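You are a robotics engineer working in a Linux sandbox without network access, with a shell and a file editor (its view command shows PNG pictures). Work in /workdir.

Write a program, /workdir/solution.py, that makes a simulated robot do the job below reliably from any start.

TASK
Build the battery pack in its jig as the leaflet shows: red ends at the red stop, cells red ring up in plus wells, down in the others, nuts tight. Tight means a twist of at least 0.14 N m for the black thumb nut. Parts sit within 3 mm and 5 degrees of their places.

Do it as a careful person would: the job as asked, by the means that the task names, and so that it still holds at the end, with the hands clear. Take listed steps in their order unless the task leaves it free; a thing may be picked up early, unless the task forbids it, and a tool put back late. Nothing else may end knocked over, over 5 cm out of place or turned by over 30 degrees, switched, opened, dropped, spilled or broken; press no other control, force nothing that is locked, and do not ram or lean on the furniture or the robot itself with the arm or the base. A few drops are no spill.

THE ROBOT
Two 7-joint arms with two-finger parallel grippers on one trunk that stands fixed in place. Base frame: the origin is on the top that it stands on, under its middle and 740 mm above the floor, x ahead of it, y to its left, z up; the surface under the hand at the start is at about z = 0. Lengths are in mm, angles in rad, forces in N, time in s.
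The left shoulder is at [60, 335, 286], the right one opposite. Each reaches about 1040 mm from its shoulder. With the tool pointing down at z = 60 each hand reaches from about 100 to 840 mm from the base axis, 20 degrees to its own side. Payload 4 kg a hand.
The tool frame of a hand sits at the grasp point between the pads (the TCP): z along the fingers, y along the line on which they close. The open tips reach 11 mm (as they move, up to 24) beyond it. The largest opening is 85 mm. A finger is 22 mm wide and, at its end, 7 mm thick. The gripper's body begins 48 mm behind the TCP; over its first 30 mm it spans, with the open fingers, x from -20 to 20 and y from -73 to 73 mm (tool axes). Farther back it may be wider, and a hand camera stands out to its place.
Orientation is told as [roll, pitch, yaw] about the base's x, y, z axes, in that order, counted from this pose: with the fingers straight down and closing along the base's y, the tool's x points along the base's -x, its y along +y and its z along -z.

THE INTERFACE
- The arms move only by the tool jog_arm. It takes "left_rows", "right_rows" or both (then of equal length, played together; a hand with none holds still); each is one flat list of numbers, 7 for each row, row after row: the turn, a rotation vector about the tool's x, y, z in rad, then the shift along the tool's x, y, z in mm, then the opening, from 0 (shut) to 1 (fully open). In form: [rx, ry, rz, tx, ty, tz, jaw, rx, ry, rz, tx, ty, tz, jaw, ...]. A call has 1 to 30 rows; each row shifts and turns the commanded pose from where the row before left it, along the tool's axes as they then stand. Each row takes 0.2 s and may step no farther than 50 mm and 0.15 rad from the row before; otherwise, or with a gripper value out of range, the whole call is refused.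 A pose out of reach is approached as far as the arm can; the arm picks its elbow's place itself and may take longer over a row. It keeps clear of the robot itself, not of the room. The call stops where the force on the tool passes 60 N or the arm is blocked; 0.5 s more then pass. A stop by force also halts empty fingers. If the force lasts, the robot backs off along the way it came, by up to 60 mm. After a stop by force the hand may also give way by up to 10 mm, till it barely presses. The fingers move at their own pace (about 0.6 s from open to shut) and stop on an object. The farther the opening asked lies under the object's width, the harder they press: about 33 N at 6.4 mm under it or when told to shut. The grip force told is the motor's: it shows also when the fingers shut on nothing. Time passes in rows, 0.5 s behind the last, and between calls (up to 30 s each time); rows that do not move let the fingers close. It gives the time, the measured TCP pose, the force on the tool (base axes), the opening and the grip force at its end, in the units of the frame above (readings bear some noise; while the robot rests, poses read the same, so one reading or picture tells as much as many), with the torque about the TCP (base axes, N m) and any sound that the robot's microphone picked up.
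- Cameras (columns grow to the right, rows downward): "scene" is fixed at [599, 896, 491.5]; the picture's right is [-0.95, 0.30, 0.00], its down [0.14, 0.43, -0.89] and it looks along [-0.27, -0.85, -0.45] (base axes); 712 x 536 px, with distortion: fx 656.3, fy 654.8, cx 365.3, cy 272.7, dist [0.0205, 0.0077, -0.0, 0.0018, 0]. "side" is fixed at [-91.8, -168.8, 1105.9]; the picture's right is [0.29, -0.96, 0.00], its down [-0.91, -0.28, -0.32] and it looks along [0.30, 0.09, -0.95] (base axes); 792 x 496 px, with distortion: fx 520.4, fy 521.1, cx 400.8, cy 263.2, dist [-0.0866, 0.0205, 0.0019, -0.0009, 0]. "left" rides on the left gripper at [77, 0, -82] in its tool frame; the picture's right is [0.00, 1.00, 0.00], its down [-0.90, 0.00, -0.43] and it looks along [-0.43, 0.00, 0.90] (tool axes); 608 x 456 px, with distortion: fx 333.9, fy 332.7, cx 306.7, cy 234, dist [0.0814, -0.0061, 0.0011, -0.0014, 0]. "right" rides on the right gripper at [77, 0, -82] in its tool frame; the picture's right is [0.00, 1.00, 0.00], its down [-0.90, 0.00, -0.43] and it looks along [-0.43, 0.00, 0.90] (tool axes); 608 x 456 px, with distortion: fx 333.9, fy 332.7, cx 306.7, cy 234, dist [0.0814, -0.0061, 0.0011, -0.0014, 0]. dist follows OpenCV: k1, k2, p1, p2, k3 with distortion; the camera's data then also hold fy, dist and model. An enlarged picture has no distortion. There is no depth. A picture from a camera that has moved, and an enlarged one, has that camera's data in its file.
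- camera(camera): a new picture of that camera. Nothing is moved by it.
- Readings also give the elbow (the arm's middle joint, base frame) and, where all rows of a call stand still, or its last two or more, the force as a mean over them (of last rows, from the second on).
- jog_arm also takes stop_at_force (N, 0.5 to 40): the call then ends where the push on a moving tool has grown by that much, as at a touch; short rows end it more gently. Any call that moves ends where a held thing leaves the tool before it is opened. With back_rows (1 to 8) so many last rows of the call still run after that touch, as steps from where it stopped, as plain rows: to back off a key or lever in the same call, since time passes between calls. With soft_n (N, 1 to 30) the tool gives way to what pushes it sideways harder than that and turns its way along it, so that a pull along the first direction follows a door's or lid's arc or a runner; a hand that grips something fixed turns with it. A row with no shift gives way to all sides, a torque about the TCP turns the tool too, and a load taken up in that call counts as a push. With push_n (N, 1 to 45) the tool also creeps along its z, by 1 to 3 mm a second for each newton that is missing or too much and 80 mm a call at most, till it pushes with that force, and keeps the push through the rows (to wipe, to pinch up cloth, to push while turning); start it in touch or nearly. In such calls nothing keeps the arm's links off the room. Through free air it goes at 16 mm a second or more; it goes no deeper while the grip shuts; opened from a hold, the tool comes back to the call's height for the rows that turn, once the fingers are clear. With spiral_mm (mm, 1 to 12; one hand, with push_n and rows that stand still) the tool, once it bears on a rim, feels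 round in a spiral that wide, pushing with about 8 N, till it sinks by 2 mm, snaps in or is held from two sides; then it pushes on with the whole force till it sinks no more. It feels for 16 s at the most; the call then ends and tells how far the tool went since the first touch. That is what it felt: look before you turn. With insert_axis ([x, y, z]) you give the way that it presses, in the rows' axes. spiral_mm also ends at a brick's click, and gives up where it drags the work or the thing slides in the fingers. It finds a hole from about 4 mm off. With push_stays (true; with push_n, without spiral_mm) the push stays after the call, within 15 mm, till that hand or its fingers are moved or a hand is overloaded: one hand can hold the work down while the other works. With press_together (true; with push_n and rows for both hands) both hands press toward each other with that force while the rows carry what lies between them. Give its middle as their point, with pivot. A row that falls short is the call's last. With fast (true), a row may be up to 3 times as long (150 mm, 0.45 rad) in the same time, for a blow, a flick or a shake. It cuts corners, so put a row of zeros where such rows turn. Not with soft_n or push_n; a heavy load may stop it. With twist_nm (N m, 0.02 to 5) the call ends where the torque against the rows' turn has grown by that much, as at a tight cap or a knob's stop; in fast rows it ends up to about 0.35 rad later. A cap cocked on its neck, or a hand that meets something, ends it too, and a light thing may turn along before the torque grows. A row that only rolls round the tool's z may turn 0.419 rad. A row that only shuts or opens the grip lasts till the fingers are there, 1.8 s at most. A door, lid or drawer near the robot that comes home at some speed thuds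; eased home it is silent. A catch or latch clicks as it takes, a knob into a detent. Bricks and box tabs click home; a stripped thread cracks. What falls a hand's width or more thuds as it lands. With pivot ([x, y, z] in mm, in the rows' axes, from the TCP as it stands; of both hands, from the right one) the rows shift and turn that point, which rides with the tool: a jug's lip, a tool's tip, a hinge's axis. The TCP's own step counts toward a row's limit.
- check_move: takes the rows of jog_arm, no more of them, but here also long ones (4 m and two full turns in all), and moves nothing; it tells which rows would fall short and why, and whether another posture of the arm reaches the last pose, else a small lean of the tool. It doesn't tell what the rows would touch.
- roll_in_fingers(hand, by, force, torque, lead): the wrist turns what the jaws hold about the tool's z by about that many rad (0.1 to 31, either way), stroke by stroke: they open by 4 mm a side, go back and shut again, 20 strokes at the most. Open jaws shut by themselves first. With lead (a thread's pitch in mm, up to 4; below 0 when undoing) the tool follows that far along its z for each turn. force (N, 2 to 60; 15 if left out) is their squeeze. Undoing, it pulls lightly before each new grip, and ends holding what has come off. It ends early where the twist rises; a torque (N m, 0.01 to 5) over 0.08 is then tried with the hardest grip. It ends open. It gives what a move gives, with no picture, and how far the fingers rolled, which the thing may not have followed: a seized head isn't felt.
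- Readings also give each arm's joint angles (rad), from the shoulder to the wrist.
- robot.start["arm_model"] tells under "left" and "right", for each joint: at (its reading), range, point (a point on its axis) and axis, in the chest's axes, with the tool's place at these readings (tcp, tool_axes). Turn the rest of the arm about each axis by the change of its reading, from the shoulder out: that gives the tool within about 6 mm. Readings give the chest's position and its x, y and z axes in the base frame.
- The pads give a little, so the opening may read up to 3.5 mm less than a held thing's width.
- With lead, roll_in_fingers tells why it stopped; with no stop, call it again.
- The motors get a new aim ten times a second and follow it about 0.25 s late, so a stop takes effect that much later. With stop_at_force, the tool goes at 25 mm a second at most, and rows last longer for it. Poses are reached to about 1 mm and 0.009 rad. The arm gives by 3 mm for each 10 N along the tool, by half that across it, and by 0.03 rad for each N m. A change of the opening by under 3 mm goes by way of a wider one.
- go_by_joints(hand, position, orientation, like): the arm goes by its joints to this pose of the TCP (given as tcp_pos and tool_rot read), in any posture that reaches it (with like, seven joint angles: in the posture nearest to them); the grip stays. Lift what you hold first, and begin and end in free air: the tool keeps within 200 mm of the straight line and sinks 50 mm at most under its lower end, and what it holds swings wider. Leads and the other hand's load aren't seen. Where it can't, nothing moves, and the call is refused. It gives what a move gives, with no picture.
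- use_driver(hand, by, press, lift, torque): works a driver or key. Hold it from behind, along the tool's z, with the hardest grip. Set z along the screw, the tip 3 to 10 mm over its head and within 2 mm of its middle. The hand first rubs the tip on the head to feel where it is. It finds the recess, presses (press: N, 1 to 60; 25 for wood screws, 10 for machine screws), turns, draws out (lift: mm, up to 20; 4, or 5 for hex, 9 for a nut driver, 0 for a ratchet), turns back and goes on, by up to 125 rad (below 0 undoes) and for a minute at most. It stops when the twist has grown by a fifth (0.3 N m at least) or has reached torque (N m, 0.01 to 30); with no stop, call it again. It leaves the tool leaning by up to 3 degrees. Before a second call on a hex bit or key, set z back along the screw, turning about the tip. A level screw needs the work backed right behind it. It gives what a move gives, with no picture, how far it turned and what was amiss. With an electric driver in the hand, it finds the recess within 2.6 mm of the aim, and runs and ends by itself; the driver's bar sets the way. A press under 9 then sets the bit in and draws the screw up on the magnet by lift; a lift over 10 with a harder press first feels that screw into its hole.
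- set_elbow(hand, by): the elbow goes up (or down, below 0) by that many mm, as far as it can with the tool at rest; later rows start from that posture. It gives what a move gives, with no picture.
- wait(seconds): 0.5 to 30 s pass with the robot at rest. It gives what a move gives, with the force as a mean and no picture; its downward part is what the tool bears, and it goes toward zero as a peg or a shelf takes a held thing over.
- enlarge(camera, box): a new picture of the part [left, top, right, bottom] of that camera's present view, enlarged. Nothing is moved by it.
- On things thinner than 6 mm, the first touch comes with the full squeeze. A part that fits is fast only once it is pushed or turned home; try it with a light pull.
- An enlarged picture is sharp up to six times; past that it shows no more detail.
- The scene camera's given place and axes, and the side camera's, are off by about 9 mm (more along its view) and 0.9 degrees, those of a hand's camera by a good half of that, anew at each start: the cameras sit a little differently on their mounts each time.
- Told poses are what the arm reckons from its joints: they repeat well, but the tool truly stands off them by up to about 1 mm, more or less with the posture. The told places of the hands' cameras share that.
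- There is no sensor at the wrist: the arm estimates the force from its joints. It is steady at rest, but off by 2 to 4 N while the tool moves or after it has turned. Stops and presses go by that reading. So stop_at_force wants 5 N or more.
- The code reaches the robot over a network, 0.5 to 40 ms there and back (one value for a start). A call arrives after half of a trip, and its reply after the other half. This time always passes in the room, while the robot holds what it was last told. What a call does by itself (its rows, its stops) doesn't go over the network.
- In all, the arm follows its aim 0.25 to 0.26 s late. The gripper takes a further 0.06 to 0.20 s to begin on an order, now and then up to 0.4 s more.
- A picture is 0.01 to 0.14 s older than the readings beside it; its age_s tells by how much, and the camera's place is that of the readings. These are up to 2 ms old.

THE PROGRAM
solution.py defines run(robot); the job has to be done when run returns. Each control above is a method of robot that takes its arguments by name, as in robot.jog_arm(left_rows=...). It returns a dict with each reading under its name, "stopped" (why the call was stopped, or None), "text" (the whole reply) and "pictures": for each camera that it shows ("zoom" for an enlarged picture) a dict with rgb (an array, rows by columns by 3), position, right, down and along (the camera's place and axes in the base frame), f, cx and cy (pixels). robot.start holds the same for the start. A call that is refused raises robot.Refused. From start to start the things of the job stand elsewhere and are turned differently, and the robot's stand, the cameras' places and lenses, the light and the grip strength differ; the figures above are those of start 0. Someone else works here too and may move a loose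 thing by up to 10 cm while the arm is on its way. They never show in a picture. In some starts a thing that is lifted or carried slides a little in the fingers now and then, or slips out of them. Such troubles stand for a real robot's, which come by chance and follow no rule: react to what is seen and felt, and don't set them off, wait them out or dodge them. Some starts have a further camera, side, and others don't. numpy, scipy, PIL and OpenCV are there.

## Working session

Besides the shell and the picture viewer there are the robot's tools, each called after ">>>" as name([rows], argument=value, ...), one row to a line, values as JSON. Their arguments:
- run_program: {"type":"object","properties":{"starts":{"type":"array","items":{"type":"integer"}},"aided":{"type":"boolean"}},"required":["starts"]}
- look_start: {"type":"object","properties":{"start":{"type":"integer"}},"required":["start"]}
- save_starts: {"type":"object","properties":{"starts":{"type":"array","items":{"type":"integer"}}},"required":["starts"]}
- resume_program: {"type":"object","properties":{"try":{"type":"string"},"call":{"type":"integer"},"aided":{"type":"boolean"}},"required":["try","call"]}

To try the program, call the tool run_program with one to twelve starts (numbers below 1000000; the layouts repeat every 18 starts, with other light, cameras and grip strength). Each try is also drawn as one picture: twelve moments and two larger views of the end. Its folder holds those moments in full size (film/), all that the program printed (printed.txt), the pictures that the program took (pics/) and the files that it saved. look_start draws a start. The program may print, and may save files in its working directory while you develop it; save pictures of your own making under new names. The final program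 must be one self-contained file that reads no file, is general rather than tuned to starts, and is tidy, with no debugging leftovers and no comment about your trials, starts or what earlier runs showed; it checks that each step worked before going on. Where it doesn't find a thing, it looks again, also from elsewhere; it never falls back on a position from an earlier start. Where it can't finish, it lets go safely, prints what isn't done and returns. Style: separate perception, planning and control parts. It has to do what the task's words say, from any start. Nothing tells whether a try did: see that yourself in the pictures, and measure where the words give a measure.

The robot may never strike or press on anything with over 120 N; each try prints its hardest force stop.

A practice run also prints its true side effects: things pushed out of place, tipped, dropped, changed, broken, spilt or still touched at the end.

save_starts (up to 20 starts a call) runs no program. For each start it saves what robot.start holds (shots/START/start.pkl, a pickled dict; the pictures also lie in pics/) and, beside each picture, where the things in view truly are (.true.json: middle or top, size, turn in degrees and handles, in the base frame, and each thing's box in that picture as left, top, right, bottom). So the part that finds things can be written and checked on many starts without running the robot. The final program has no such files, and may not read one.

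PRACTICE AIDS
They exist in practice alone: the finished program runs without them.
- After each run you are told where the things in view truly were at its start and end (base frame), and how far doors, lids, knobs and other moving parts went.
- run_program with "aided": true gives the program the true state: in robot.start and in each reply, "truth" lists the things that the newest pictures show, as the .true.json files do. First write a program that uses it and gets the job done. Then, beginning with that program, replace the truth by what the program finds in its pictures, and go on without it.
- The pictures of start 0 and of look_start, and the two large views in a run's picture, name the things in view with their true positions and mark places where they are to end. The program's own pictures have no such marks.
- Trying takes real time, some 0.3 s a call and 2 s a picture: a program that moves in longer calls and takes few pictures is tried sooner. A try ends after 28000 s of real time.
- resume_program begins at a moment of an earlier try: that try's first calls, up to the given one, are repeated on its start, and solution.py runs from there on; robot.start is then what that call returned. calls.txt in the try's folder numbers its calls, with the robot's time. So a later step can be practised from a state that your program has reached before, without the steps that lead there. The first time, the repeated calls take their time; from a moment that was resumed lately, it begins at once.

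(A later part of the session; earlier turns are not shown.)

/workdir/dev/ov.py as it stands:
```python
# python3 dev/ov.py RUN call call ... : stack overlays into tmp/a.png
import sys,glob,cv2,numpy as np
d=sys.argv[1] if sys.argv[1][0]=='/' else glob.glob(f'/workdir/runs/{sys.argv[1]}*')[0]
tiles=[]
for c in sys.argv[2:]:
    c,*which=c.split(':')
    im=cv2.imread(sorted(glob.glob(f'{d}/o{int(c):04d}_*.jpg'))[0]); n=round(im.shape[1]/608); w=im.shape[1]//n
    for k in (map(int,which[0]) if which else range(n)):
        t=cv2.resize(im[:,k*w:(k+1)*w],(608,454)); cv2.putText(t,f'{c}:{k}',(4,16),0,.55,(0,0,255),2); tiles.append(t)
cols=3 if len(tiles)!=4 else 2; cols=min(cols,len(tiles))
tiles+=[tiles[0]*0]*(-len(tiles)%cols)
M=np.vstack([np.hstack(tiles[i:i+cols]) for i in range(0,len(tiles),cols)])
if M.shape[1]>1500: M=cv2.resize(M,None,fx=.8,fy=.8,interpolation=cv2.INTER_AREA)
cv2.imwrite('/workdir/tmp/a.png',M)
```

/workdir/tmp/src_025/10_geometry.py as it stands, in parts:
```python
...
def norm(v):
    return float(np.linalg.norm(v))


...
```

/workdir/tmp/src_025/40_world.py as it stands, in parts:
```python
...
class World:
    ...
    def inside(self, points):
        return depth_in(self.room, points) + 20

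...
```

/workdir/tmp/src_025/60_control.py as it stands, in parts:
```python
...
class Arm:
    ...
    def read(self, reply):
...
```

>>> run_program(starts=[37,42,45,52])

```text
start 37: the program ran to its end; ended at 1672 s after 945 calls; force stops 0; side effects: none; picture: runs/025_start37/film.png
truly, at the start (base frame, mm): cell case middle [161.0, -180.0, 58.0], turned 162.0 degrees; white cell frame middle [404.0, 121.0, 17.0], turned -178.0 degrees; green balance board middle [305.0, -207.0, 23.0], turned 89.0 degrees; blue pack cover middle [197.0, -6.0, 10.0], turned -26.0 degrees; red-ringed cell middle [304.0, 532.0, 35.0], turned 45.0 degrees; red-ringed cell middle [380.0, 432.0, 41.0], turned -168.0 degrees; red-ringed cell middle [370.0, 236.0, 16.0], turned 13.0 degrees; red-ringed cell middle [472.0, 533.0, 11.0], turned 0.0 degrees; red-ringed cell middle [426.0, 425.0, 41.0], turned -101.0 degrees; red-ringed cell middle [450.0, 352.0, 41.0], turned 149.0 degrees; orange cell link middle [534.0, 232.0, 7.0], turned -71.0 degrees; orange cell link middle [244.0, 269.0, 12.0], turned -83.0 degrees; orange cell link middle [191.0, 107.0, 7.0], turned 36.0 degrees; black thumb nut middle [147.0, 356.0, 6.0], turned -30.0 degrees; black thumb nut middle [72.0, 238.0, 6.0], turned -138.0 degrees; cell holder middle [366.0, 379.0, 11.0], turned -89.0 degrees
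truly, at the end (base frame, mm): cell case middle [360.0, 90.0, 62.0], turned -90.0 degrees; white cell frame middle [360.0, 90.0, 77.0], turned 90.0 degrees; green balance board middle [360.0, 90.0, 101.0], turned -91.0 degrees; blue pack cover middle [360.0, 90.0, 99.0], turned -90.0 degrees; red-ringed cell middle [360.0, 152.0, 47.0], turned -14.0 degrees; red-ringed cell middle [360.0, 128.0, 47.0], turned 118.0 degrees; red-ringed cell middle [360.0, 53.0, 47.0], turned 101.0 degrees; red-ringed cell middle [360.0, 103.0, 47.0], turned 94.0 degrees; red-ringed cell middle [360.0, 78.0, 47.0], turned 178.0 degrees; red-ringed cell middle [360.0, 28.0, 47.0], turned 88.0 degrees; orange cell link middle [360.0, 40.0, 89.0], turned -91.0 degrees; orange cell link middle [360.0, 141.0, 89.0], turned -90.0 degrees; orange cell link middle [360.0, 91.0, 89.0], turned 90.0 degrees; black thumb nut middle [360.0, 174.0, 115.0], turned -149.0 degrees; black thumb nut middle [360.0, 6.0, 115.0], turned -2.0 degrees
the nut at the red end: the right arm was stopped on its way
the nut at the white end: the right arm was stopped on its way
UNDONE [] clock 1672.1

start 42: the program ran to its end; ended at 1643 s after 885 calls; force stops 0; side effects: none; picture: runs/025_start42/film.png
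truly, at the start (base frame, mm): cell case middle [685.0, -435.0, 59.0], turned -105.0 degrees; white cell frame middle [445.0, -217.0, 17.0], turned -131.0 degrees; green balance board middle [491.0, -478.0, 23.0], turned 117.0 degrees; blue pack cover middle [429.0, -607.0, 13.0], turned -63.0 degrees; red-ringed cell middle [78.0, 145.0, 35.0], turned 38.0 degrees; red-ringed cell middle [162.0, 2.0, 41.0], turned -33.0 degrees; red-ringed cell middle [237.0, -48.0, 41.0], turned -14.0 degrees; red-ringed cell middle [104.0, 179.0, 35.0], turned -25.0 degrees; red-ringed cell middle [312.0, 100.0, 41.0], turned -45.0 degrees; red-ringed cell middle [323.0, 48.0, 41.0], turned 47.0 degrees; orange cell link middle [198.0, -238.0, 7.0], turned 78.0 degrees; orange cell link middle [495.0, -60.0, 7.0], turned -129.0 degrees; orange cell link middle [351.0, 128.0, 11.0], turned 84.0 degrees; black thumb nut middle [68.0, 43.0, 6.0], turned 56.0 degrees; black thumb nut middle [116.0, -23.0, 12.0], turned -59.0 degrees; leaflet middle [642.0, 12.0, 133.0], turned -44.0 degrees
truly, at the end (base frame, mm): cell case middle [403.0, -177.0, 62.0], turned -45.0 degrees; white cell frame middle [403.0, -177.0, 77.0], turned 135.0 degrees; green balance board middle [403.0, -177.0, 101.0], turned -45.0 degrees; blue pack cover middle [403.0, -177.0, 99.0], turned -45.0 degrees; red-ringed cell middle [359.0, -133.0, 47.0], turned -99.0 degrees; red-ringed cell middle [429.0, -204.0, 47.0], turned -12.0 degrees; red-ringed cell middle [447.0, -221.0, 47.0], turned -27.0 degrees; red-ringed cell middle [394.0, -168.0, 47.0], turned 94.0 degrees; red-ringed cell middle [377.0, -151.0, 47.0], turned -62.0 degrees; red-ringed cell middle [412.0, -186.0, 47.0], turned -38.0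 degrees; orange cell link middle [439.0, -212.0, 89.0], turned 136.0 degrees; orange cell link middle [404.0, -177.0, 89.0], turned 136.0 degrees; orange cell link middle [368.0, -142.0, 89.0], turned 135.0 degrees; black thumb nut middle [344.0, -118.0, 115.0], turned 154.0 degrees; black thumb nut middle [462.0, -237.0, 115.0], turned -133.0 degrees; orange stock bin middle [219.0, 460.0, 35.0], turned -41.0 degrees
the case in the jig: the right arm has no free way
the case in the jig: the right arm has no free way
the case in the jig: the right arm has no free way
the case in the jig: the right arm has no free way
the case in the jig: the right arm has no free way
the case in the jig: the right arm has no free way
the case in the jig: the right arm has no free way
UNDONE [] clock 1642.5

start 45: the program ran to its end; ended at 1678 s after 955 calls; force stops 0; side effects: none; picture: runs/025_start45/film.png
truly, at the start (base frame, mm): cell case middle [422.0, -176.0, 60.0], turned 121.0 degrees; white cell frame middle [442.0, 130.0, 14.0], turned -55.0 degrees; green balance board middle [292.0, -93.0, 23.0], turned 84.0 degrees; blue pack cover middle [150.0, -128.0, 15.0], turned -32.0 degrees; red-ringed cell middle [323.0, 531.0, 41.0], turned -110.0 degrees; red-ringed cell middle [357.0, 466.0, 41.0], turned 169.0 degrees; red-ringed cell middle [364.0, 363.0, 14.0], turned 8.0 degrees; red-ringed cell middle [407.0, 546.0, 41.0], turned 146.0 degrees; red-ringed cell middle [439.0, 500.0, 41.0], turned 16.0 degrees; red-ringed cell middle [435.0, 265.0, 35.0], turned 121.0 degrees; orange cell link middle [423.0, 323.0, 7.0], turned -161.0 degrees; orange cell link middle [402.0, 403.0, 13.0], turned -3.0 degrees; orange cell link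 middle [225.0, 391.0, 7.0], turned 85.0 degrees; black thumb nut middle [282.0, 577.0, 12.0], turned 53.0 degrees; black thumb nut middle [152.0, 353.0, 6.0], turned 101.0 degrees; cell holder middle [373.0, 502.0, 11.0], turned -85.0 degrees
truly, at the end (base frame, mm): cell case middle [360.0, 190.0, 62.0], turned 90.0 degrees; white cell frame middle [360.0, 190.0, 77.0], turned -90.0 degrees; green balance board middle [360.0, 190.0, 101.0], turned 90.0 degrees; blue pack cover middle [360.0, 190.0, 99.0], turned 90.0 degrees; red-ringed cell middle [359.0, 177.0, 47.0], turned 146.0 degrees; red-ringed cell middle [359.0, 152.0, 47.0], turned 141.0 degrees; red-ringed cell middle [360.0, 127.0, 47.0], turned 33.0 degrees; red-ringed cell middle [360.0, 227.0, 47.0], turned -166.0 degrees; red-ringed cell middle [360.0, 202.0, 47.0], turned -17.0 degrees; red-ringed cell middle [359.0, 252.0, 47.0], turned -165.0 degrees; orange cell link middle [360.0, 240.0, 89.0], turned 91.0 degrees; orange cell link middle [360.0, 189.0, 89.0], turned -90.0 degrees; orange cell link middle [359.0, 140.0, 89.0], turned -90.0 degrees; black thumb nut middle [360.0, 274.0, 115.0], turned 24.0 degrees; black thumb nut middle [360.0, 106.0, 114.0], turned -159.0 degrees
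link 3: the cell link lies otherwise than it seemed
UNDONE [] clock 1677.6

start 52: the program ran to its end; ended at 1624 s after 901 calls; force stops 0; side effects: none; picture: runs/025_start52/film.png
truly, at the start (base frame, mm): cell case middle [451.0, -237.0, 60.0], turned 63.0 degrees; white cell frame middle [341.0, 163.0, 17.0], turned -170.0 degrees; green balance board middle [315.0, -138.0, 23.0], turned 77.0 degrees; blue pack cover middle [196.0, -132.0, 16.0], turned 38.0 degrees; red-ringed cell middle [331.0, 607.0, 41.0], turned -140.0 degrees; red-ringed cell middle [326.0, 532.0, 41.0], turned 9.0 degrees; red-ringed cell middle [281.0, 488.0, 41.0], turned -59.0 degrees; red-ringed cell middle [535.0, 566.0, 11.0], turned 75.0 degrees; red-ringed cell middle [579.0, 423.0, 35.0], turned -44.0 degrees; red-ringed cell middle [280.0, 255.0, 35.0], turned -89.0 degrees; orange cell link middle [434.0, 446.0, 13.0], turned -18.0 degrees; orange cell link middle [486.0, 228.0, 7.0], turned -110.0 degrees; orange cell link middle [259.0, 34.0, 7.0], turned -172.0 degrees; black thumb nut middle [215.0, 655.0, 9.0], turned 83.0 degrees; black thumb nut middle [186.0, 517.0, 12.0], turned -7.0 degrees; pack parts holder middle [348.0, -145.0, 9.0], turned -103.0 degrees
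truly, at the end (base frame, mm): cell case middle [360.0, 190.0, 62.0], turned 90.0 degrees; white cell frame middle [361.0, 190.0, 77.0], turned -90.0 degrees; green balance board middle [361.0, 190.0, 101.0], turned 90.0 degrees; blue pack cover middle [361.0, 190.0, 99.0], turned 90.0 degrees; red-ringed cell middle [360.0, 152.0, 47.0], turned 160.0 degrees; red-ringed cell middle [360.0, 203.0, 47.0], turned -150.0 degrees; red-ringed cell middle [360.0, 177.0, 47.0], turned 137.0 degrees; red-ringed cell middle [360.0, 228.0, 47.0], turned -125.0 degrees; red-ringed cell middle [360.0, 128.0, 47.0], turned 138.0 degrees; red-ringed cell middle [361.0, 253.0, 47.0], turned -83.0 degrees; orange cell link middle [360.0, 140.0, 89.0], turned -89.0 degrees; orange cell link middle [360.0, 240.0, 89.0], turned -91.0 degrees; black thumb nut middle [360.0, 274.0, 115.0], turned 40.0 degrees; black thumb nut middle [360.0, 106.0, 115.0], turned 179.0 degrees
UNDONE [] clock 1623.7
```

```bash
cd /workdir; python3 dev/odd.py 025 | cut -c1-260 | grep -v "roll_in_fingers None"
```

```text
== 025_start37
      find frame:l DOWN cell^82:l/37
92 173 (check_target) fit sup 0.54/98 [-0.2 0.7 0.2 16.4 31.3 -1. ] cam [ 0. -0. -0.1 -0.2 -0. -0. ] 
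104 186 (check_grip) fit sup 0.25/50 [ 0.7 -2.3 0.1 -14.9 -1.4 -6.2] cam [-0. 0. -0. 0. 0. 0.] 
      DOWN case:l > cell:l > cell:l > cell:l > cell:l H >
330 490  height over seat 1.9 [-1. 2.9 -0.7] 
      cell^90:l H > cell:l H
423 629 (check_grip) fit sup 0.43/60 [ -0.6 -3.3 2.1 0.6 -4.1 -21.4] cam [ 0. 0. -0. 0. 0. 0.] 
      > frame:r > link:l > link:r > link^11:r/11 > board:l > cover:l > nut:r/30
734 1046  ! jog_arm None {'right ': "row 1 (row 1: the arm would meet the robot's body; short by 7.0 mm and 0.0 rad)"} 
734 1046  SETBACK the right arm was stopped on its way | travel < pick < fetch | pick thumb nut@[147.9 356.5   5.4]^0 right[154. 352.  29.]/30 op42
      nut:r/30 DOWN nut:r >
797 1133  height over seat 3.3 [0.3 0.6 1.1] 
      nut:r/30
819 1280  ! jog_arm None {'right ': "row 1 (row 1: the arm would meet the robot's body; short by 10.0 mm and 0.035 rad)"} 
819 1280  SETBACK the right arm was stopped on its way | travel < pick < fetch | pick thumb nut@[147.9 356.5   5.4]^0 right[154. 352.  29.]/30 op42
      nut:r/30 DOWN nut:r >
883 1362  height over seat 4.0 [-0.2 0.3 1.5] 
      T
905 1563  ! roll_in_fingers the twist at the wrist rose to the torque asked for {'fingers rolled': 8.378} 
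      T
920 1613  ! roll_in_fingers it turns too hard, or the strokes slip, at about 0.18 N m {'fingers rolled': 3.979} 
921 1626  ! roll_in_fingers the twist at the wrist rose to the torque asked for {'fingers rolled': 0.297} 
      T
932 1644 (sight_nut) fit sup 0.36/39 [ 0. -1.7 0. 0.2 -0.2 0. ] cam [-0. 0. -0. 0. 0. -0.] 
938 1662  ! roll_in_fingers the twist at the wrist rose to the torque asked for {'fingers rolled': 0.384} 
945 1672  END [] cpu 247 
== 025_start42
      find frame:r DOWN
76 144  SETBACK the right arm has no free way | travel < set_down < deliver | set_down right[-183.  -35.   27.]/0 op46
      DOWN
77 152  SETBACK the right arm has no free way | travel < set_down < deliver | set_down right[-183.  -15.   27.]/0 op46
      DOWN
78 160  SETBACK the right arm has no free way | travel < set_down < deliver | set_down right[-160.   70.   27.]/0 op46
      DOWN
81 177  SETBACK the right arm has no free way | travel < set_down < deliver | set_down right[-185.   23.   27.]/0 op46
      DOWN
83 187  SETBACK the right arm has no free way | travel < set_down < deliver | set_down right[-185.  -43.   27.]/0 op46
      DOWN
84 195  SETBACK the right arm has no free way | travel < set_down < deliver | set_down right[-203.    5.   27.]/0 op46
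      DOWN
87 206  SETBACK the right arm has no free way | travel < set_down < deliver | set_down right[-183.   15.   27.]/0 op46
      DOWN case:r > cell:r > cell:l > cell:l > cell:l H
295 484 (check_grip) fit sup 0.46/66 [ -1.2 -2.9 2.2 1.9 -4.5 -19.1] cam [ 0. 0. 0. -0. 0. 0.] 
      > cell:r H > cell:r/15 H > frame:l > link:l > link:l > link:l > board:r > cover:r > nut:l/30 DOWN nut:l >
755 1115  height over seat 4.4 [-0.1 -0.1 1.3] 
      nut:r/30 DOWN nut:r >
829 1345  height over seat 4.0 [-0.6 1. 0.3] 
      T
848 1553  ! roll_in_fingers the twist at the wrist rose to the torque asked for {'fingers rolled': 10.088} 
      T
863 1596  ! roll_in_fingers the twist at the wrist rose to the torque asked for {'fingers rolled': 2.635} 
      T
878 1624  ! roll_in_fingers the twist at the wrist rose to the torque asked for {'fingers rolled': 0.035} 
885 1642  END [] cpu 322 
== 025_start45
      find frame:l DOWN case:r > cell:l >
153 252 (check_grip) fit sup 0.64/91 [ 0.9 7.2 -2. 124.7 -7.3 -0.7] cam [ 0. -0. 0. -0. -0. 0.] 
      cell:l
181 282 (check_again) fit sup 0.61/286 [ 0.1 0.1 -0.1 -0.1 -1.4 61.3] cam [ 0. 0. 0.1 -0.1 0.2 0. ] 
      > cell:l
221 325 (check_again) fit sup 0.60/284 [ 0.3 -0.4 -0.1 -5.7 -4.4 -44.2] cam [ 0. 0. 0. -0.1 -0. 0. ] 
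      > cell:l H > cell:l H > cell^85:l/10 H > frame:r > link:l > link:l
536 778 (check_grip) fit sup 0.76/131 [ -0.2 -4.7 7.5 267.2 -21.3 2. ] cam [-0. 0. -0. -0. 0. 0.] 
      DOWN link:l > link:r/15
595 862 (check_target) fit sup 0.50/112 [ -2.1 -0.3 -0. -0. 0.1 -142.5] cam [ 0. 0. 0. 0. -0. 0.] 
595 862  SETBACK the cell link lies otherwise than it seemed | renewed < pick < fetch | pick cell link@[223.7 389.6   6.4]^0 right[224. 388.  33.]/15 op34
      link^98:l/23
613 890 (check_grip) fit sup 0.96/162 [-4.2 -0.1 -2.8 7.3 94.2 -1.2] cam [ 0. 0. 0. 0. -0. -0.] 
      DOWN link^90:r/30 DOWN link:l > board:l > cover:l > nut:l >
822 1159  height over seat 3.8 [-1.3 -1.2 0.5] 
      nut:r/30 DOWN nut:l >
895 1386  height over seat 4.0 [-0.1 1.3 0.6] 
      T
916 1597  ! roll_in_fingers the twist at the wrist rose to the torque asked for {'fingers rolled': 9.32} 
      T
926 1615 (sight_nut) fit sup 0.39/42 [ 0.7 1.3 0. -0.6 0.7 0. ] cam [-0. -0. -0. -0. 0. 0.] 
932 1638  ! roll_in_fingers the twist at the wrist rose to the torque asked for {'fingers rolled': 0.716} 
      T
941 1647 (sight_nut) fit sup 0.88/95 [-0.6 -3.8 0.1 -0.5 -2.3 0. ] cam [ 0. 0. -0. 0. 0. -0.] 
947 1665  ! roll_in_fingers the twist at the wrist rose to the torque asked for {'fingers rolled': 0.035} 
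955 1678  END [] cpu 238 
== 025_start52
      find frame:r DOWN case:r > cell:r > cell:l > cell:l > cell^90:l H > cell:l H
338 499 (check_grip) fit sup 0.49/69 [-0.8 0.9 -3.6 36.8 0.9 -3.1] cam [-0. -0. 0. -0. -0. -0.] 
      > cell:l/15 H > frame:r > link:l >
524 775  height over seat 2.9 [ 0.5 -0.6 1. ] 
536 792  height over seat 2.0 [-0.5 0.3 2.4] 
      link:l > link:l > board:l > cover:l > nut^24:l/24 DOWN nut:l >
770 1106  height over seat 3.5 [ 1.3 -0.2 -0.6] 
      nut:l/15 DOWN nut:l >
844 1336  height over seat 3.8 [ 1.6 -0.8 0.1] 
      T
863 1529  ! roll_in_fingers the twist at the wrist rose to the torque asked for {'fingers rolled': 7.924} 
      T
872 1539 (sight_nut) fit sup 0.28/30 [ 0.8 1.5 0. -0.3 -2. -0. ] cam [-0. -0. -0. -0. 0. 0.] 
878 1580  ! roll_in_fingers the twist at the wrist rose to the torque asked for {'fingers rolled': 4.311} 
      T
893 1610  ! roll_in_fingers the twist at the wrist rose to the torque asked for {'fingers rolled': 0.384} 
901 1624  END [] cpu 259 
```

```bash
cd /workdir && awk '($1>=505 && $1<=545)' runs/025_start52/log.txt | cut -c1-200; awk '($1>=70 && $1<=112)' runs/025_start42/log.txt | cut -c1-160 | grep -v "^      \."; grep -h "set_down" runs/02[1245]*/log.txt | grep -v SETBACK | awk '{print $4,$5,$6}' | tr '\n' ';'; python3 dev/ov.py 025_start52 $(ls runs/025_start52/o05[1-4]*sight_s* | sed 's/.*\/o0*\([0-9]*\)_.*/\1:1/' | head -6)
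```

```text
 505    755      -> right 
 505    755   check_grip left
 507    756      fit sup 0.79/71 [ 0.1  0.3  0.6 16.5 -9.8  2.1] cam [-0. -0. -0. -0.  0. -0.]
 508    757   sight_slot left right link 1
 513    759      fit sup 0.75/129 [ 0.   0.1  0.1  2.2 -4.8  1.2] sup 0.95/617 [ 0.  -0.   0.  -0.3 -0.6  0.1] cam [ 0.2  0.   0.1 -0.1  0.4  0. ]
 514    764   sight_slot left right link 1
 518    765      fit sup 0.78/118 [ 0.  -0.1 -0.1 -2.9 -0.2  0.4] sup 0.95/594 [-0.1 -0.   0.  -0.1  1.   0.1] cam [ 0.2 -0.2 -0.4  0.8  1.3 -0.4]
 519    769   sight_slot left right link 1
 523    770      fit sup 0.79/126 [-0.  -0.  -0.  -0.3  7.2  0.9] sup 0.95/615 [-0.1 -0.  -0.  -0.4  0.7  0.1] cam [ 0.3  0.  -0.2 -0.1  1.3 -0.1]
 523    770   lower left link 1 False
 524    775      ! jog_arm stopped in row 9 (left hand): the force on the tool changed by as much as was asked; the commanded pose now lies on the row's line, as far along as the tool got {}
 524    775      height over seat 2.9 [ 0.5 -0.6  1. ]
 525    776   sight_slot left right link 1
 529    777      fit sup 0.81/112 [  0.   -0.5  -0.8 -63.6   3.9   1.1] sup 0.93/612 [ 0.2  0.   0.8 -1.1  0.6  0.2] cam [ 0.8  0.6 -1.5  1.3  2.6 -2.1]
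 530    780   sight_slot left right link 1
 534    781      fit sup 0.73/122 [0.  0.1 0.1 2.1 8.2 3. ] sup 0.95/597 [-0.1  0.1  0.1  0.3  1.1  0.1] cam [ 0.5 -0.  -0.1  0.3  1.9 -0.1]
 534    781      -> None 8s
 535    790   lower left link 1 True
 536    792      ! jog_arm stopped in row 9 (left hand): the force on the tool changed by as much as was asked; the commanded pose now lies on the row's line, as far along as the tool got {}
 536    792      height over seat 2.0 [-0.5  0.3  2.4]
 541    797   check_seat left,right link 1
 541    797    sight_seat left,right link 1
 544    798       fit sup 0.90/63 [  0.   -0.5  -0.9   1.    3.8 -13.5] sup 0.94/589 [ 0.2 -0.6  0.7  0.3  1.1  0. ] cam [ 0.5  0.6 -0.   0.9 -0.7  0.3]
 544    798       -> [  0.1   0.2  -0.6   3.5  -1.2 -13.6] 
 544    798  pick cell link@[259.2  34.5   6.2]^0 left[259.  34.  31.]/0 op34
  70    137      shut 32.0 of 32.0
  73    140   check_grip right
  75    141      fit sup 1.00/233 [ 0.1  0.   0.2  0.8  4.  -1.1] cam [-0.  0. -0.  0.  0.  0.]
  75    141  set_down right[-183.  -35.   27.]/0 op46
  76    144  SETBACK the right arm has no free way | travel < set_down < deliver
  76    144  set_down right[-183.  -15.   27.]/0 op46
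  77    152  SETBACK the right arm has no free way | travel < set_down < deliver
  77    152  set_down right[-160.   70.   27.]/0 op46
  78    160  SETBACK the right arm has no free way | travel < set_down < deliver
  80    174  set_down right[-185.   23.   27.]/0 op46
  81    177  SETBACK the right arm has no free way | travel < set_down < deliver
  81    177  set_down right[-185.  -43.   27.]/0 op46
  83    187  SETBACK the right arm has no free way | travel < set_down < deliver
  83    187  set_down right[-203.    5.   27.]/0 op46
  84    195  SETBACK the right arm has no free way | travel < set_down < deliver
  86    203  set_down right[-183.   15.   27.]/0 op46
  87    206  SETBACK the right arm has no free way | travel < set_down < deliver
  87    206  set_down right[297. 245.  27.]/0 op46
  98    230     ! jog_arm stopped in row 11 (right hand): the force on the tool changed by as much as was asked; the commanded pose now lies on the row's line, 
 105    236  pick cell case@[ 683.4 -436.9   27.8]^4 right[ 684. -436.   46.]/4 op54
 109    246   check_target right cell case@[ 683.4 -436.9   27.8]^4
 112    247      fit sup 0.98/337 [ 0.   0.1  0.1 -1.   0.1  0.1] cam [-0.  -0.  -0.1  0.1 -0.  -0. ]
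 112    247      -> cell case@[ 683.2 -436.8   28.1]^4
right[480. -41. 31.]/2;right[192. -26. 43.]/3;left[159. -2. 29.]/49;left[481. 60. 31.]/4;left[480. 120. 28.]/15;left[142. -20. 27.]/1;left[582. 21. 29.]/14;left[582. 23. 30.]/9;left[582. 40. 29.]/2;left[139. -3. 27.]/1;left[582. 22. 26.]/1;left[580. 16. 28.]/2;left[142. -20. 30.]/3;right[240. -40. 27.]/15;right[420. 20. 31.]/2;right[180. 20. 27.]/15;left[180. 21. 27.]/14;left[240. 60. 70.]/0;right[240. 67. 29.]/30;left[480. 119. 26.]/16;left[480. 0. 71.]/1;left[489. 97. 24.]/48;left[245. 48. 27.]/45;left[486. 125. 29.]/49;left[162. -23. 28.]/20;right[159. 1. 25.]/5;left[160. -20. 26.]/0;right[372. 166. 23.]/49;left[480. 99. 28.]/0;left[275. 68. 48.]/45;right[482. 72. 28.]/30;right[241. 66. 27.]/30;right[-183. -35. 27.]/0;right[-183. -15. 27.]/0;right[-160. 70. 27.]/0;right[-185. 23. 27.]/0;right[-185. -43. 27.]/0;right[-203. 5. 27.]/0;right[-183. 15. 27.]/0;right[297. 245. 27.]/0;left[446. -45. 29.]/30;right[ 505. -103.;left[480. 141. 28.]/1;left[480. 151. 26.]/15;left[485. 132. 29.]/25;right[472. 106. 23.]/49;right[482. 133. 29.]/30;right[480. 79. 27.]/0;left[481. 60. 26.]/6;left[481. 59. 28.]/15;
```

View /workdir/tmp/a.png

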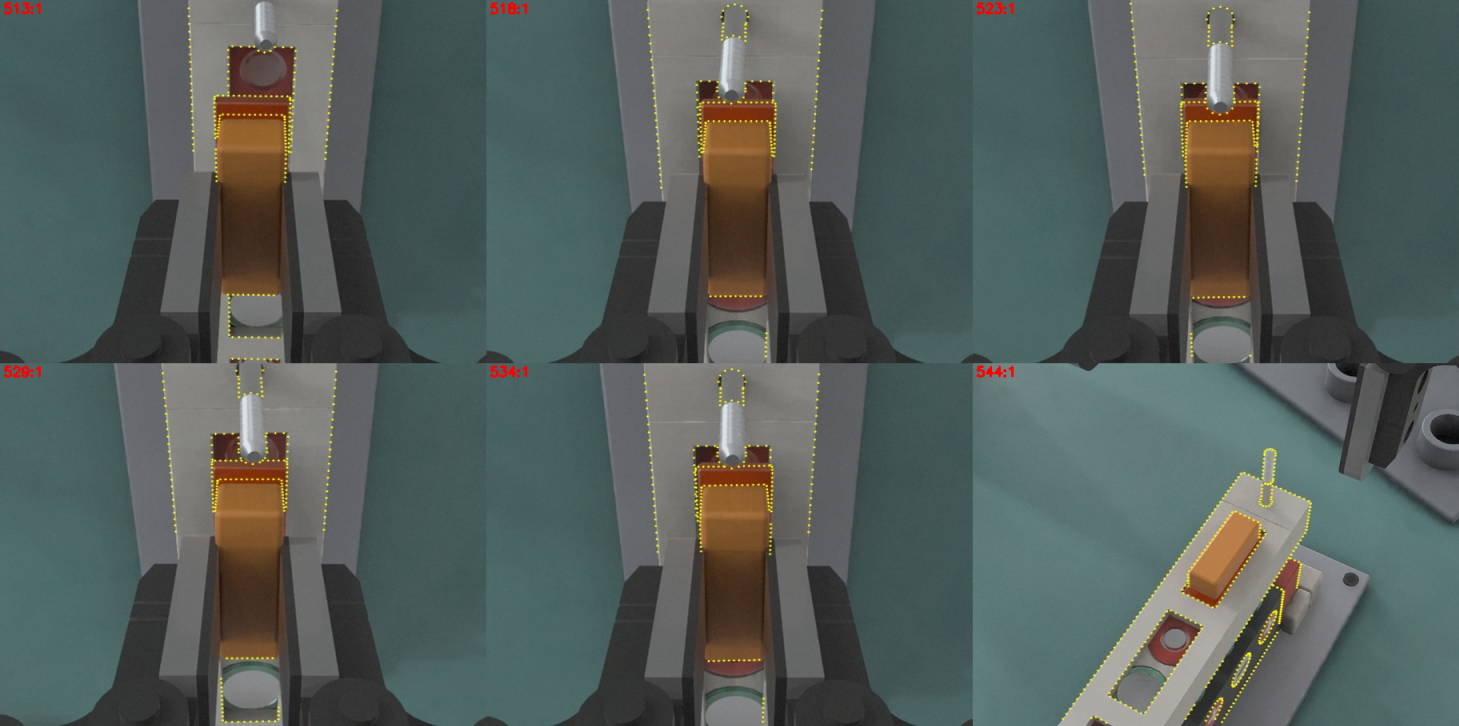

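```bash
cd /workdir && wc -l src/* && grep -n "def set_down" -A70 src/50_planning.py
```

```text
   289 src/10_geometry.py
   246 src/20_shapes.py
   276 src/30_vision.py
   167 src/40_world.py
   388 src/45_detection.py
   570 src/50_planning.py
   174 src/60_control.py
   226 src/65_skills.py
   285 src/68_handler.py
   141 src/70_job.py
  2762 total
428:    def set_down(self, arm, kind, grip, without=()):
429-        """How an arm puts a part on a free spot of the table, where both arms can reach it if may be."""
430-        _, up, excess = self.best_rest(kind, grip)
431-        if up is None:
432-            return None
433-        lying = kind.resting(up)
434-        along = (lying @ grip.pose)[:3, 2]
435-        lying = turn(unit(np.cross(along, -Z)), excess) @ lying
436-        bodies = np.vstack([carry(lying, kind.skin), carry(lying @ grip.pose, hand_probes(round(grip.width))[0])])
437-        lying = shift(0, 0, 0.3 - bodies[:, 2].min()) @ lying
438-
439-        scenery = self.scenery(without, self.other(arm).parked())
440-        spots, jig = self.world.table_points(70.0), self.world.of(JIG)[0].middle
441-        spots = spots[(self.world.inside(spots) > 150) & (np.linalg.norm(spots - jig, axis=1) < 600)]
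442-        half = kind.size / 2 - 15 if kind.size > 100 else 0
443-        yaws = np.arange(12) * PI / 6
444-        rooms = np.array([np.min([scenery.distance(spots + step * half * ray_of(yaw) + 5 * Z, 90.0) + wanted
445-                                  for step, wanted in ((-1, 22), (-0.5, 12), (0, 0), (0.5, 12), (1, 22))], 0)
446-                          for yaw in yaws[:6]] * 2).T
447-        spans = np.array([np.linalg.norm((spots - a.chain.shoulder)[:, :2], axis=1) for a in self.arms])
448-        awkward = np.minimum(np.maximum(np.abs(spans - 480) - 160, 0) / 30, 2).sum(0)
449-        costs = (awkward + np.linalg.norm(spots - jig, axis=1) / 500)[:, None] + np.maximum(70 - rooms, 0) / 10
450-        costs[(rooms < 36) | (np.abs(spans - 480).min(0) > 200)[:, None]] = np.inf
451-        chosen = [np.unravel_index(i, costs.shape) for i in np.argsort(costs, None)[:1500]]
452-        tools = np.array([shift(spots[s]) @ turn(Z, yaws[y]) @ lying @ grip.pose for s, y in chosen])
453-        hovers, _, strain = self.postures(arm, tools, shift(0, 0, CLUTTER_TOP + 15) @ tools)
454-
455-        def attempt(t):
456-            reach = self.reach(arm, tools[t], shift(0, 0, NEAR) @ tools[t], hovers[t], strain[t].argmin(),
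457-                               grip.width + 14)
458-            return (reach and self.clearance(arm, reach.postures, reach.opening, scenery, None, -4.0).min() > 2
459-                    and self.lifts(reach, kind, grip, scenery) and (0, reach))
460-
461-        return self.cheapest(np.array([costs[c] for c in chosen]) + strain.min(1), attempt, 60)
462-
463-    def grasp(self, arm, pick, hover, sceneries=None):
464-        """How an arm reaches a pick's grip, with the opening that leaves most room, or None."""
465-        thing, grip = pick.thing, pick.grip
466-        with_it, without_it = sceneries or (self.scenery(), self.scenery([thing]))
467-        tool = thing.pose @ pick.twin @ grip.pose
468-        reach = self.reach(arm, tool, above(tool, NEAR, pick.slanted), hover, pick.posture, grip.width)
469-        if not reach or self.clearance(arm, reach.postures[0], grip.width, without_it)[0] < 0.1:
470-            return None
471-        options = []
472-        for extra, spare in ((0.0, 22), (0.5, 14), (1.2, 9)):
473-            opening = reach.opening = grip.width + spare
474-            if room := self.room(reach, with_it):
475-                shutting = tool @ shift(0, 0, tip_reach(grip.width) - tip_reach(opening))
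476-                brushes = any(without_it.distance(carry(shutting @ shift(0, aside, 0), hand_probes(round(opening))[0]))
477-                              .min() < 0 for aside in (-2, 2))
478-                options.append((extra + 1.3 * brushes + 0.3 * max(0, min(6, spare / 2 - 1) - room), opening))
479-                if not brushes:
480-                    break
481-        if not options or not self.lifts(reach, thing.kind, Grip(inv(thing.pose) @ tool, 0), without_it):
482-            return None
483-        reach.cost, reach.opening = min(options)
484-        return reach
485-
486-    def pick(self, thing, price, leads_on):
487-        """The best way to pick a thing up. Price tells a grip's extra cost (None: of no use),
488-        and leads_on whether an arm can do what comes next with that grip."""
489-        kind = thing.kind
490-        prices = {grip: price(grip) for grip in kind.grips}
491-        pairs = [(twin, grip) for twin in kind.twins for grip in kind.grips if prices[grip] is not None]
492-        tools = thing.pose @ np.array([twin @ grip.pose for twin, grip in pairs]).reshape(-1, 4, 4)
493-        tips = np.array([[x, y * (g.width / 2 + 12), tip_reach(g.width), 1] for _, g in pairs
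494-                         for x in (-11, 11) for y in (-1, 1)]).reshape(-1, 4, 4)
495-        lowest = np.einsum("nj,nkj->nk", tools[:, 2], tips).min(1)
496-        keep = np.nonzero((lean_of(tools) < MAX_LEAN + 0.05) & (lowest > -1) & (np.abs(tools[:, 2, 1]) < 0.6))[0]
497-        if not len(keep):
498-            return None
```

```bash
cd /workdir && cat dev/build.sh && cat dev/all_dry.sh
```

```text
#!/bin/bash
# usage: dev/build.sh [extra files]  -> solution.py
cd /workdir; python3 - "$@" <<'P'
import sys,glob
fs=sorted(glob.glob('src/*.py'))+sys.argv[1:]
open('solution.py','w').write('\n\n\n'.join(open(f).read().strip('\n') for f in fs)+'\n')
P
export OMP_NUM_THREADS=1; cd /workdir; (timeout 550 python3 dev/dry.py 0 1 2 3 4 5 6 7 8 > tmp/y1.txt 2>&1 & timeout 550 python3 dev/dry.py 9 10 11 12 13 14 15 16 17 > tmp/y2.txt 2>&1; wait); cat tmp/y1.txt tmp/y2.txt | uniq -c | cut -c6-420
```

```bash
cd /workdir && python3 - <<'P'
p='src/50_planning.py'
s=open(p).read()
old="        spots = spots[(self.world.inside(spots) > 150) & (np.linalg.norm(spots - jig, axis=1) < 600)]\n"
new="        ahead = spots[:, 0] > 100\n        spots = spots[ahead & (self.world.inside(spots) > 150) & (np.linalg.norm(spots - jig, axis=1) < 600)]\n"
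assert s.count(old)==1
open(p,'w').write(s.replace(old,new))
P
(bash dev/all_dry.sh > tmp/dry_out.txt 2>&1 &) ; cat src/10_geometry.py
```

```text
import contextlib
import copy
import functools
import itertools
import math
import warnings
from dataclasses import dataclass, field

import cv2
import numpy as np
from scipy.spatial.transform import Rotation

warnings.filterwarnings("ignore", "Gimbal lock")      # any of the equivalent angles will do

# =============================================================================
# Geometry. Lengths are mm, angles rad; a pose is a 4 x 4 matrix.
# =============================================================================

X, Y, Z = np.eye(3)
PI = math.pi


def unit(v):
    v = np.asarray(v, float)
    return v / np.maximum(np.linalg.norm(v, axis=-1, keepdims=True), 1e-12)


def norm(v):
    return float(np.linalg.norm(v))


def arc(cosine):
    return np.arccos(np.clip(cosine, -1, 1))


def wrap(angle):
    return (angle + PI) % (2 * PI) - PI


def pose(rotation=None, at=(0, 0, 0)):
    result = np.eye(4)
    if rotation is not None:
        result[:3, :3] = rotation
    result[:3, 3] = at
    return result


def shift(x, y=None, z=None):
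    return pose(at=x if y is None else (x, y, z))


def rotation_of(vector):
    return cv2.Rodrigues(np.asarray(vector, float).reshape(3, 1))[0]


def vector_of(rotation):
    return Rotation.from_matrix(rotation[:3, :3]).as_rotvec()


def turn(axis, angle):
    return pose(rotation_of(np.asarray(axis, float) * angle))


def spins(axis, angles):
    """Rotation matrices about y (axis 1) or z (axis 2)."""
    i, j = (2, 0) if axis == 1 else (0, 1)
    result = np.zeros(angles.shape + (3, 3))
    result[..., axis, axis] = 1
    result[..., i, i] = result[..., j, j] = np.cos(angles)
    result[..., j, i] = np.sin(angles)
    result[..., i, j] = -result[..., j, i]
    return result


def inv(a):
    return pose(a[:3, :3].T, -a[:3, :3].T @ a[:3, 3])


def carry(a, points):
    return np.asarray(points, float) @ a[:3, :3].T + a[:3, 3]


def between(a, b):
    """Shift and rotation vector, in base axes, that take pose a to pose b."""
    return np.r_[b[:3, 3] - a[:3, 3], vector_of(b[:3, :3] @ a[:3, :3].T)]


def moved(a, step):
    """The inverse of between: pose a shifted, and turned about its own origin."""
    return pose(rotation_of(step[3:]) @ a[:3, :3], a[:3, 3] + step[:3])


def swing(a, b):
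    """The shortest rotation that takes direction a to direction b."""
    axis = np.cross(a, b)
    if norm(axis) < 1e-6 and np.dot(a, b) < 0:
        return rotation_of(PI * unit(np.cross(a, X if abs(a[0]) < 0.9 else Y)))
    return rotation_of(unit(axis) * math.atan2(norm(axis), np.dot(a, b)))


def heading(a):
    return math.atan2(a[1, 0], a[0, 0])


def ray_of(angle):
    return np.array([math.cos(angle), math.sin(angle), 0.0])


TABLE, GREY, DARK, WHITE, RED, ORANGE, COPPER, BLUE, MINT, GREEN, OTHER = range(11)


@dataclass
class Solid:
    """A box or a cylinder along its z. Marks are paint or holes: seen, never bumped."""
    pose: np.ndarray
    half: tuple
    round: bool
    colour: int
    mark: bool = False

    def corners(self, swell=0.0):
        outline = [ray_of(k * PI / 7)[:2] for k in range(14)] if self.round else [(1, 1), (1, -1), (-1, 1), (-1, -1)]
        return carry(self.pose, np.array([(*xy, z) for xy in outline for z in (1, -1)]) * np.add(self.half, swell))


def box(xs, ys, zs, colour=OTHER, mark=False):
    spans = np.array([(-s, s) if np.isscalar(s) else s for s in (xs, ys, zs)], float)
    return Solid(shift(spans.mean(1)), np.abs(spans[:, 1] - spans[:, 0]) / 2, False, colour, mark)


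def rod(start, end, radius, colour=OTHER, mark=False):
    start, end = np.array(start, float), np.array(end, float)
    frame = pose(swing(Z, unit(end - start)), (start + end) / 2)
    return Solid(frame, (radius, radius, norm(end - start) / 2), True, colour, mark)


def peg(x, y, zs, radius, colour=OTHER, mark=False):
    return rod((x, y, zs[0]), (x, y, zs[1]), radius, colour, mark)


def spot(centre, normal, radius, colour):
    centre = np.array(centre, float)
    return rod(centre, centre + 0.02 * np.array(normal), radius, colour, True)


def patch(xs, ys, z, colour):
    return box(xs, ys, (z - 0.02, z + 0.02), colour, True)


def placed(frame, solids):
    return [Solid(frame @ s.pose, s.half, s.round, s.colour, s.mark) for s in solids]


@dataclass
class Surface:
    """Small patches that tile what shows of a shape."""
    points: np.ndarray
    normals: np.ndarray
    areas: np.ndarray
    colours: np.ndarray


class Shape:
    """A union of solids, with ray casts, distances and sample points."""

    def __init__(self, solids):
        self.solids = list(solids)
        poses = np.array([s.pose for s in self.solids]).reshape(-1, 4, 4)
        self.axes, self.centres = poses[:, :3, :3], poses[:, :3, 3]
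        self.half = np.array([s.half for s in self.solids], float).reshape(-1, 3)
        self.round = np.array([s.round for s in self.solids], bool)
        self.colours = np.array([s.colour for s in self.solids], int)
        self.reach = np.linalg.norm(self.half, axis=1)
        self.bulk = [s for s in self.solids if not s.mark]

    def local(self, points, chosen):
        return (points[None] - self.centres[chosen, None]) @ self.axes[chosen]

    def cast(self, eye, rays, swell=0.0):
        """Range to, and index of, the first solid along each unit ray (inf and -1 for none)."""
        offsets = self.centres - eye
        along = offsets @ rays.T
        near = (offsets ** 2).sum(1)[:, None] - along ** 2 < (self.reach[:, None] + 2 * swell) ** 2
        solid, ray = np.nonzero(near)
        start = np.einsum("kj,kji->ki", -offsets, self.axes)[solid]
        way = np.einsum("nj,nji->ni", rays[ray], self.axes[solid])
        way[np.abs(way) < 1e-9] = 1e-9
        half = self.half[solid] + swell
        first, last = (-np.sign(way) * half - start) / way, (np.sign(way) * half - start) / way
        enter, leave = first.max(1), last.min(1)
        tube = self.round[solid]
        a = (way[tube, :2] ** 2).sum(1)
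        b = (way[tube, :2] * start[tube, :2]).sum(1)
        square = b * b - a * ((start[tube, :2] ** 2).sum(1) - half[tube, 0] ** 2)
        root = np.sqrt(np.maximum(square, 0))
        enter[tube] = np.where(square > 0, np.maximum(enter[tube], (-b - root) / a), np.inf)
        leave[tube] = np.minimum(leave[tube], (-b + root) / a)
        hit = np.nonzero((enter < leave) & (enter > 0))[0]
        hit = hit[np.argsort(-enter[hit])]
        ranges, index = np.full(len(rays), np.inf), np.full(len(rays), -1)
        ranges[ray[hit]], index[ray[hit]] = enter[hit], solid[hit]
        return ranges, index

    def distance(self, points, within=60.0):
        """Signed distance of each point to the shape, cut off at within."""
        low, high = points.min(0), points.max(0)
        outside = np.maximum(np.maximum(low - self.centres, self.centres - high), 0)
        chosen = np.linalg.norm(outside, axis=1) < self.reach + within
        if not chosen.any():
            return np.full(len(points), within)
        local = self.local(points, chosen)
        over = np.abs(local) - self.half[chosen, None]
        tube = self.round[chosen]
        over[tube, :, 0] = np.hypot(local[tube, :, 0], local[tube, :, 1]) - self.half[chosen][tube, :1]
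        over[tube, :, 1] = -1e3
        gaps = np.sqrt((np.maximum(over, 0) ** 2).sum(2)) + np.minimum(over.max(2), 0)
        return np.minimum(gaps.min(0), within)

    def skin(self, spacing):
        """Points spread over the surface."""
        found = []
        for s in self.bulk:
            ticks = [np.linspace(-h, h, int(math.ceil(2 * h / spacing)) + 1) for h in s.half]
            grid = np.array(list(itertools.product(*ticks)))
            grid = grid[(np.abs(grid) > np.array(s.half) - 1e-6).any(1)]
            if s.round:
                scale = np.abs(grid[:, :2]).max(1) / np.maximum(np.hypot(grid[:, 0], grid[:, 1]), 1e-9)
                grid[:, :2] *= scale[:, None]
            found.append(carry(s.pose, grid))
        return np.vstack(found)

    def surface(self, spacing):
        def middles(half):
            count = math.ceil(2 * half / spacing)
            return (np.arange(count) * 2 + 1 - count) * half / count, 2 * half / count

        rows = []
        for s in self.solids:
            ticks, steps = zip(*(middles(h) for h in s.half))
            patches = []
            for axis, side in itertools.product((2,) if s.round else range(3), (1, -1)):
                face = [(side * s.half[i],) if i == axis else ticks[i] for i in range(3)]
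                patches += [(point, side * np.eye(3)[axis], math.prod(steps) / steps[axis])
                            for point in itertools.product(*face) if not s.round or norm(point[:2]) < s.half[0]]
            if s.round:
                count = max(6, round(2 * PI * s.half[0] / spacing))
                for k, z in itertools.product(range(count), ticks[2]):
                    out = ray_of(2 * PI * k / count)
                    patches.append((out * s.half[0] + z * Z, out, 2 * PI * s.half[0] / count * steps[2]))
            rows += [np.r_[carry(s.pose, point), s.pose[:3, :3] @ out, area, s.colour]
                     for point, out, area in patches if area > 0.3]
        rows = np.array(rows)
        rows = rows[self.distance(rows[:, :3] + 0.2 * rows[:, 3:6]) > 0.195]
        return Surface(rows[:, :3], rows[:, 3:6], rows[:, 6], rows[:, 7].astype(int))

    def edges(self, eye, spacing):
        """Points on all edges and on the cylinders' outlines as seen from eye, with tangents."""
        points, tangents = [], []

        def line(solid, a, b):
            count = max(2, round(norm(b - a) / spacing))
            points.append(carry(solid.pose, a + np.outer((np.arange(count) + 0.5) / count, b - a)))
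            tangents.append(np.tile(solid.pose[:3, :3] @ unit(b - a), (count, 1)))

        for s in self.solids:
            half = np.array(s.half)
            thin = half < 0.05
            if s.round:
                count = max(12, round(2 * PI * half[0] / spacing))
                angles = np.arange(count) * 2 * PI / count
                ring = np.c_[np.cos(angles), np.sin(angles), np.zeros(count)]
                for end in (1,) if thin[2] else (1, -1):
                    points.append(carry(s.pose, ring * half[0] + end * half[2] * Z))
                    tangents.append(np.cross(Z, ring) @ s.pose[:3, :3].T)
                seen = carry(inv(s.pose), eye)
                if not thin[2] and norm(seen[:2]) > half[0]:
                    for side in (1, -1):
                        rim = half[0] * ray_of(math.atan2(seen[1], seen[0])
                                               + side * math.acos(half[0] / norm(seen[:2])))
                        line(s, rim - half[2] * Z, rim + half[2] * Z)
                continue
            for axis in np.nonzero(~thin)[0]:
                signs = [(0,) if i == axis else (1,) if thin[i] else (1, -1) for i in range(3)]
                for corner in itertools.product(*signs):
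                    run = np.eye(3)[axis] * half[axis]
                    line(s, half * corner - run, half * corner + run)
        return np.vstack(points), np.vstack(tangents)
```

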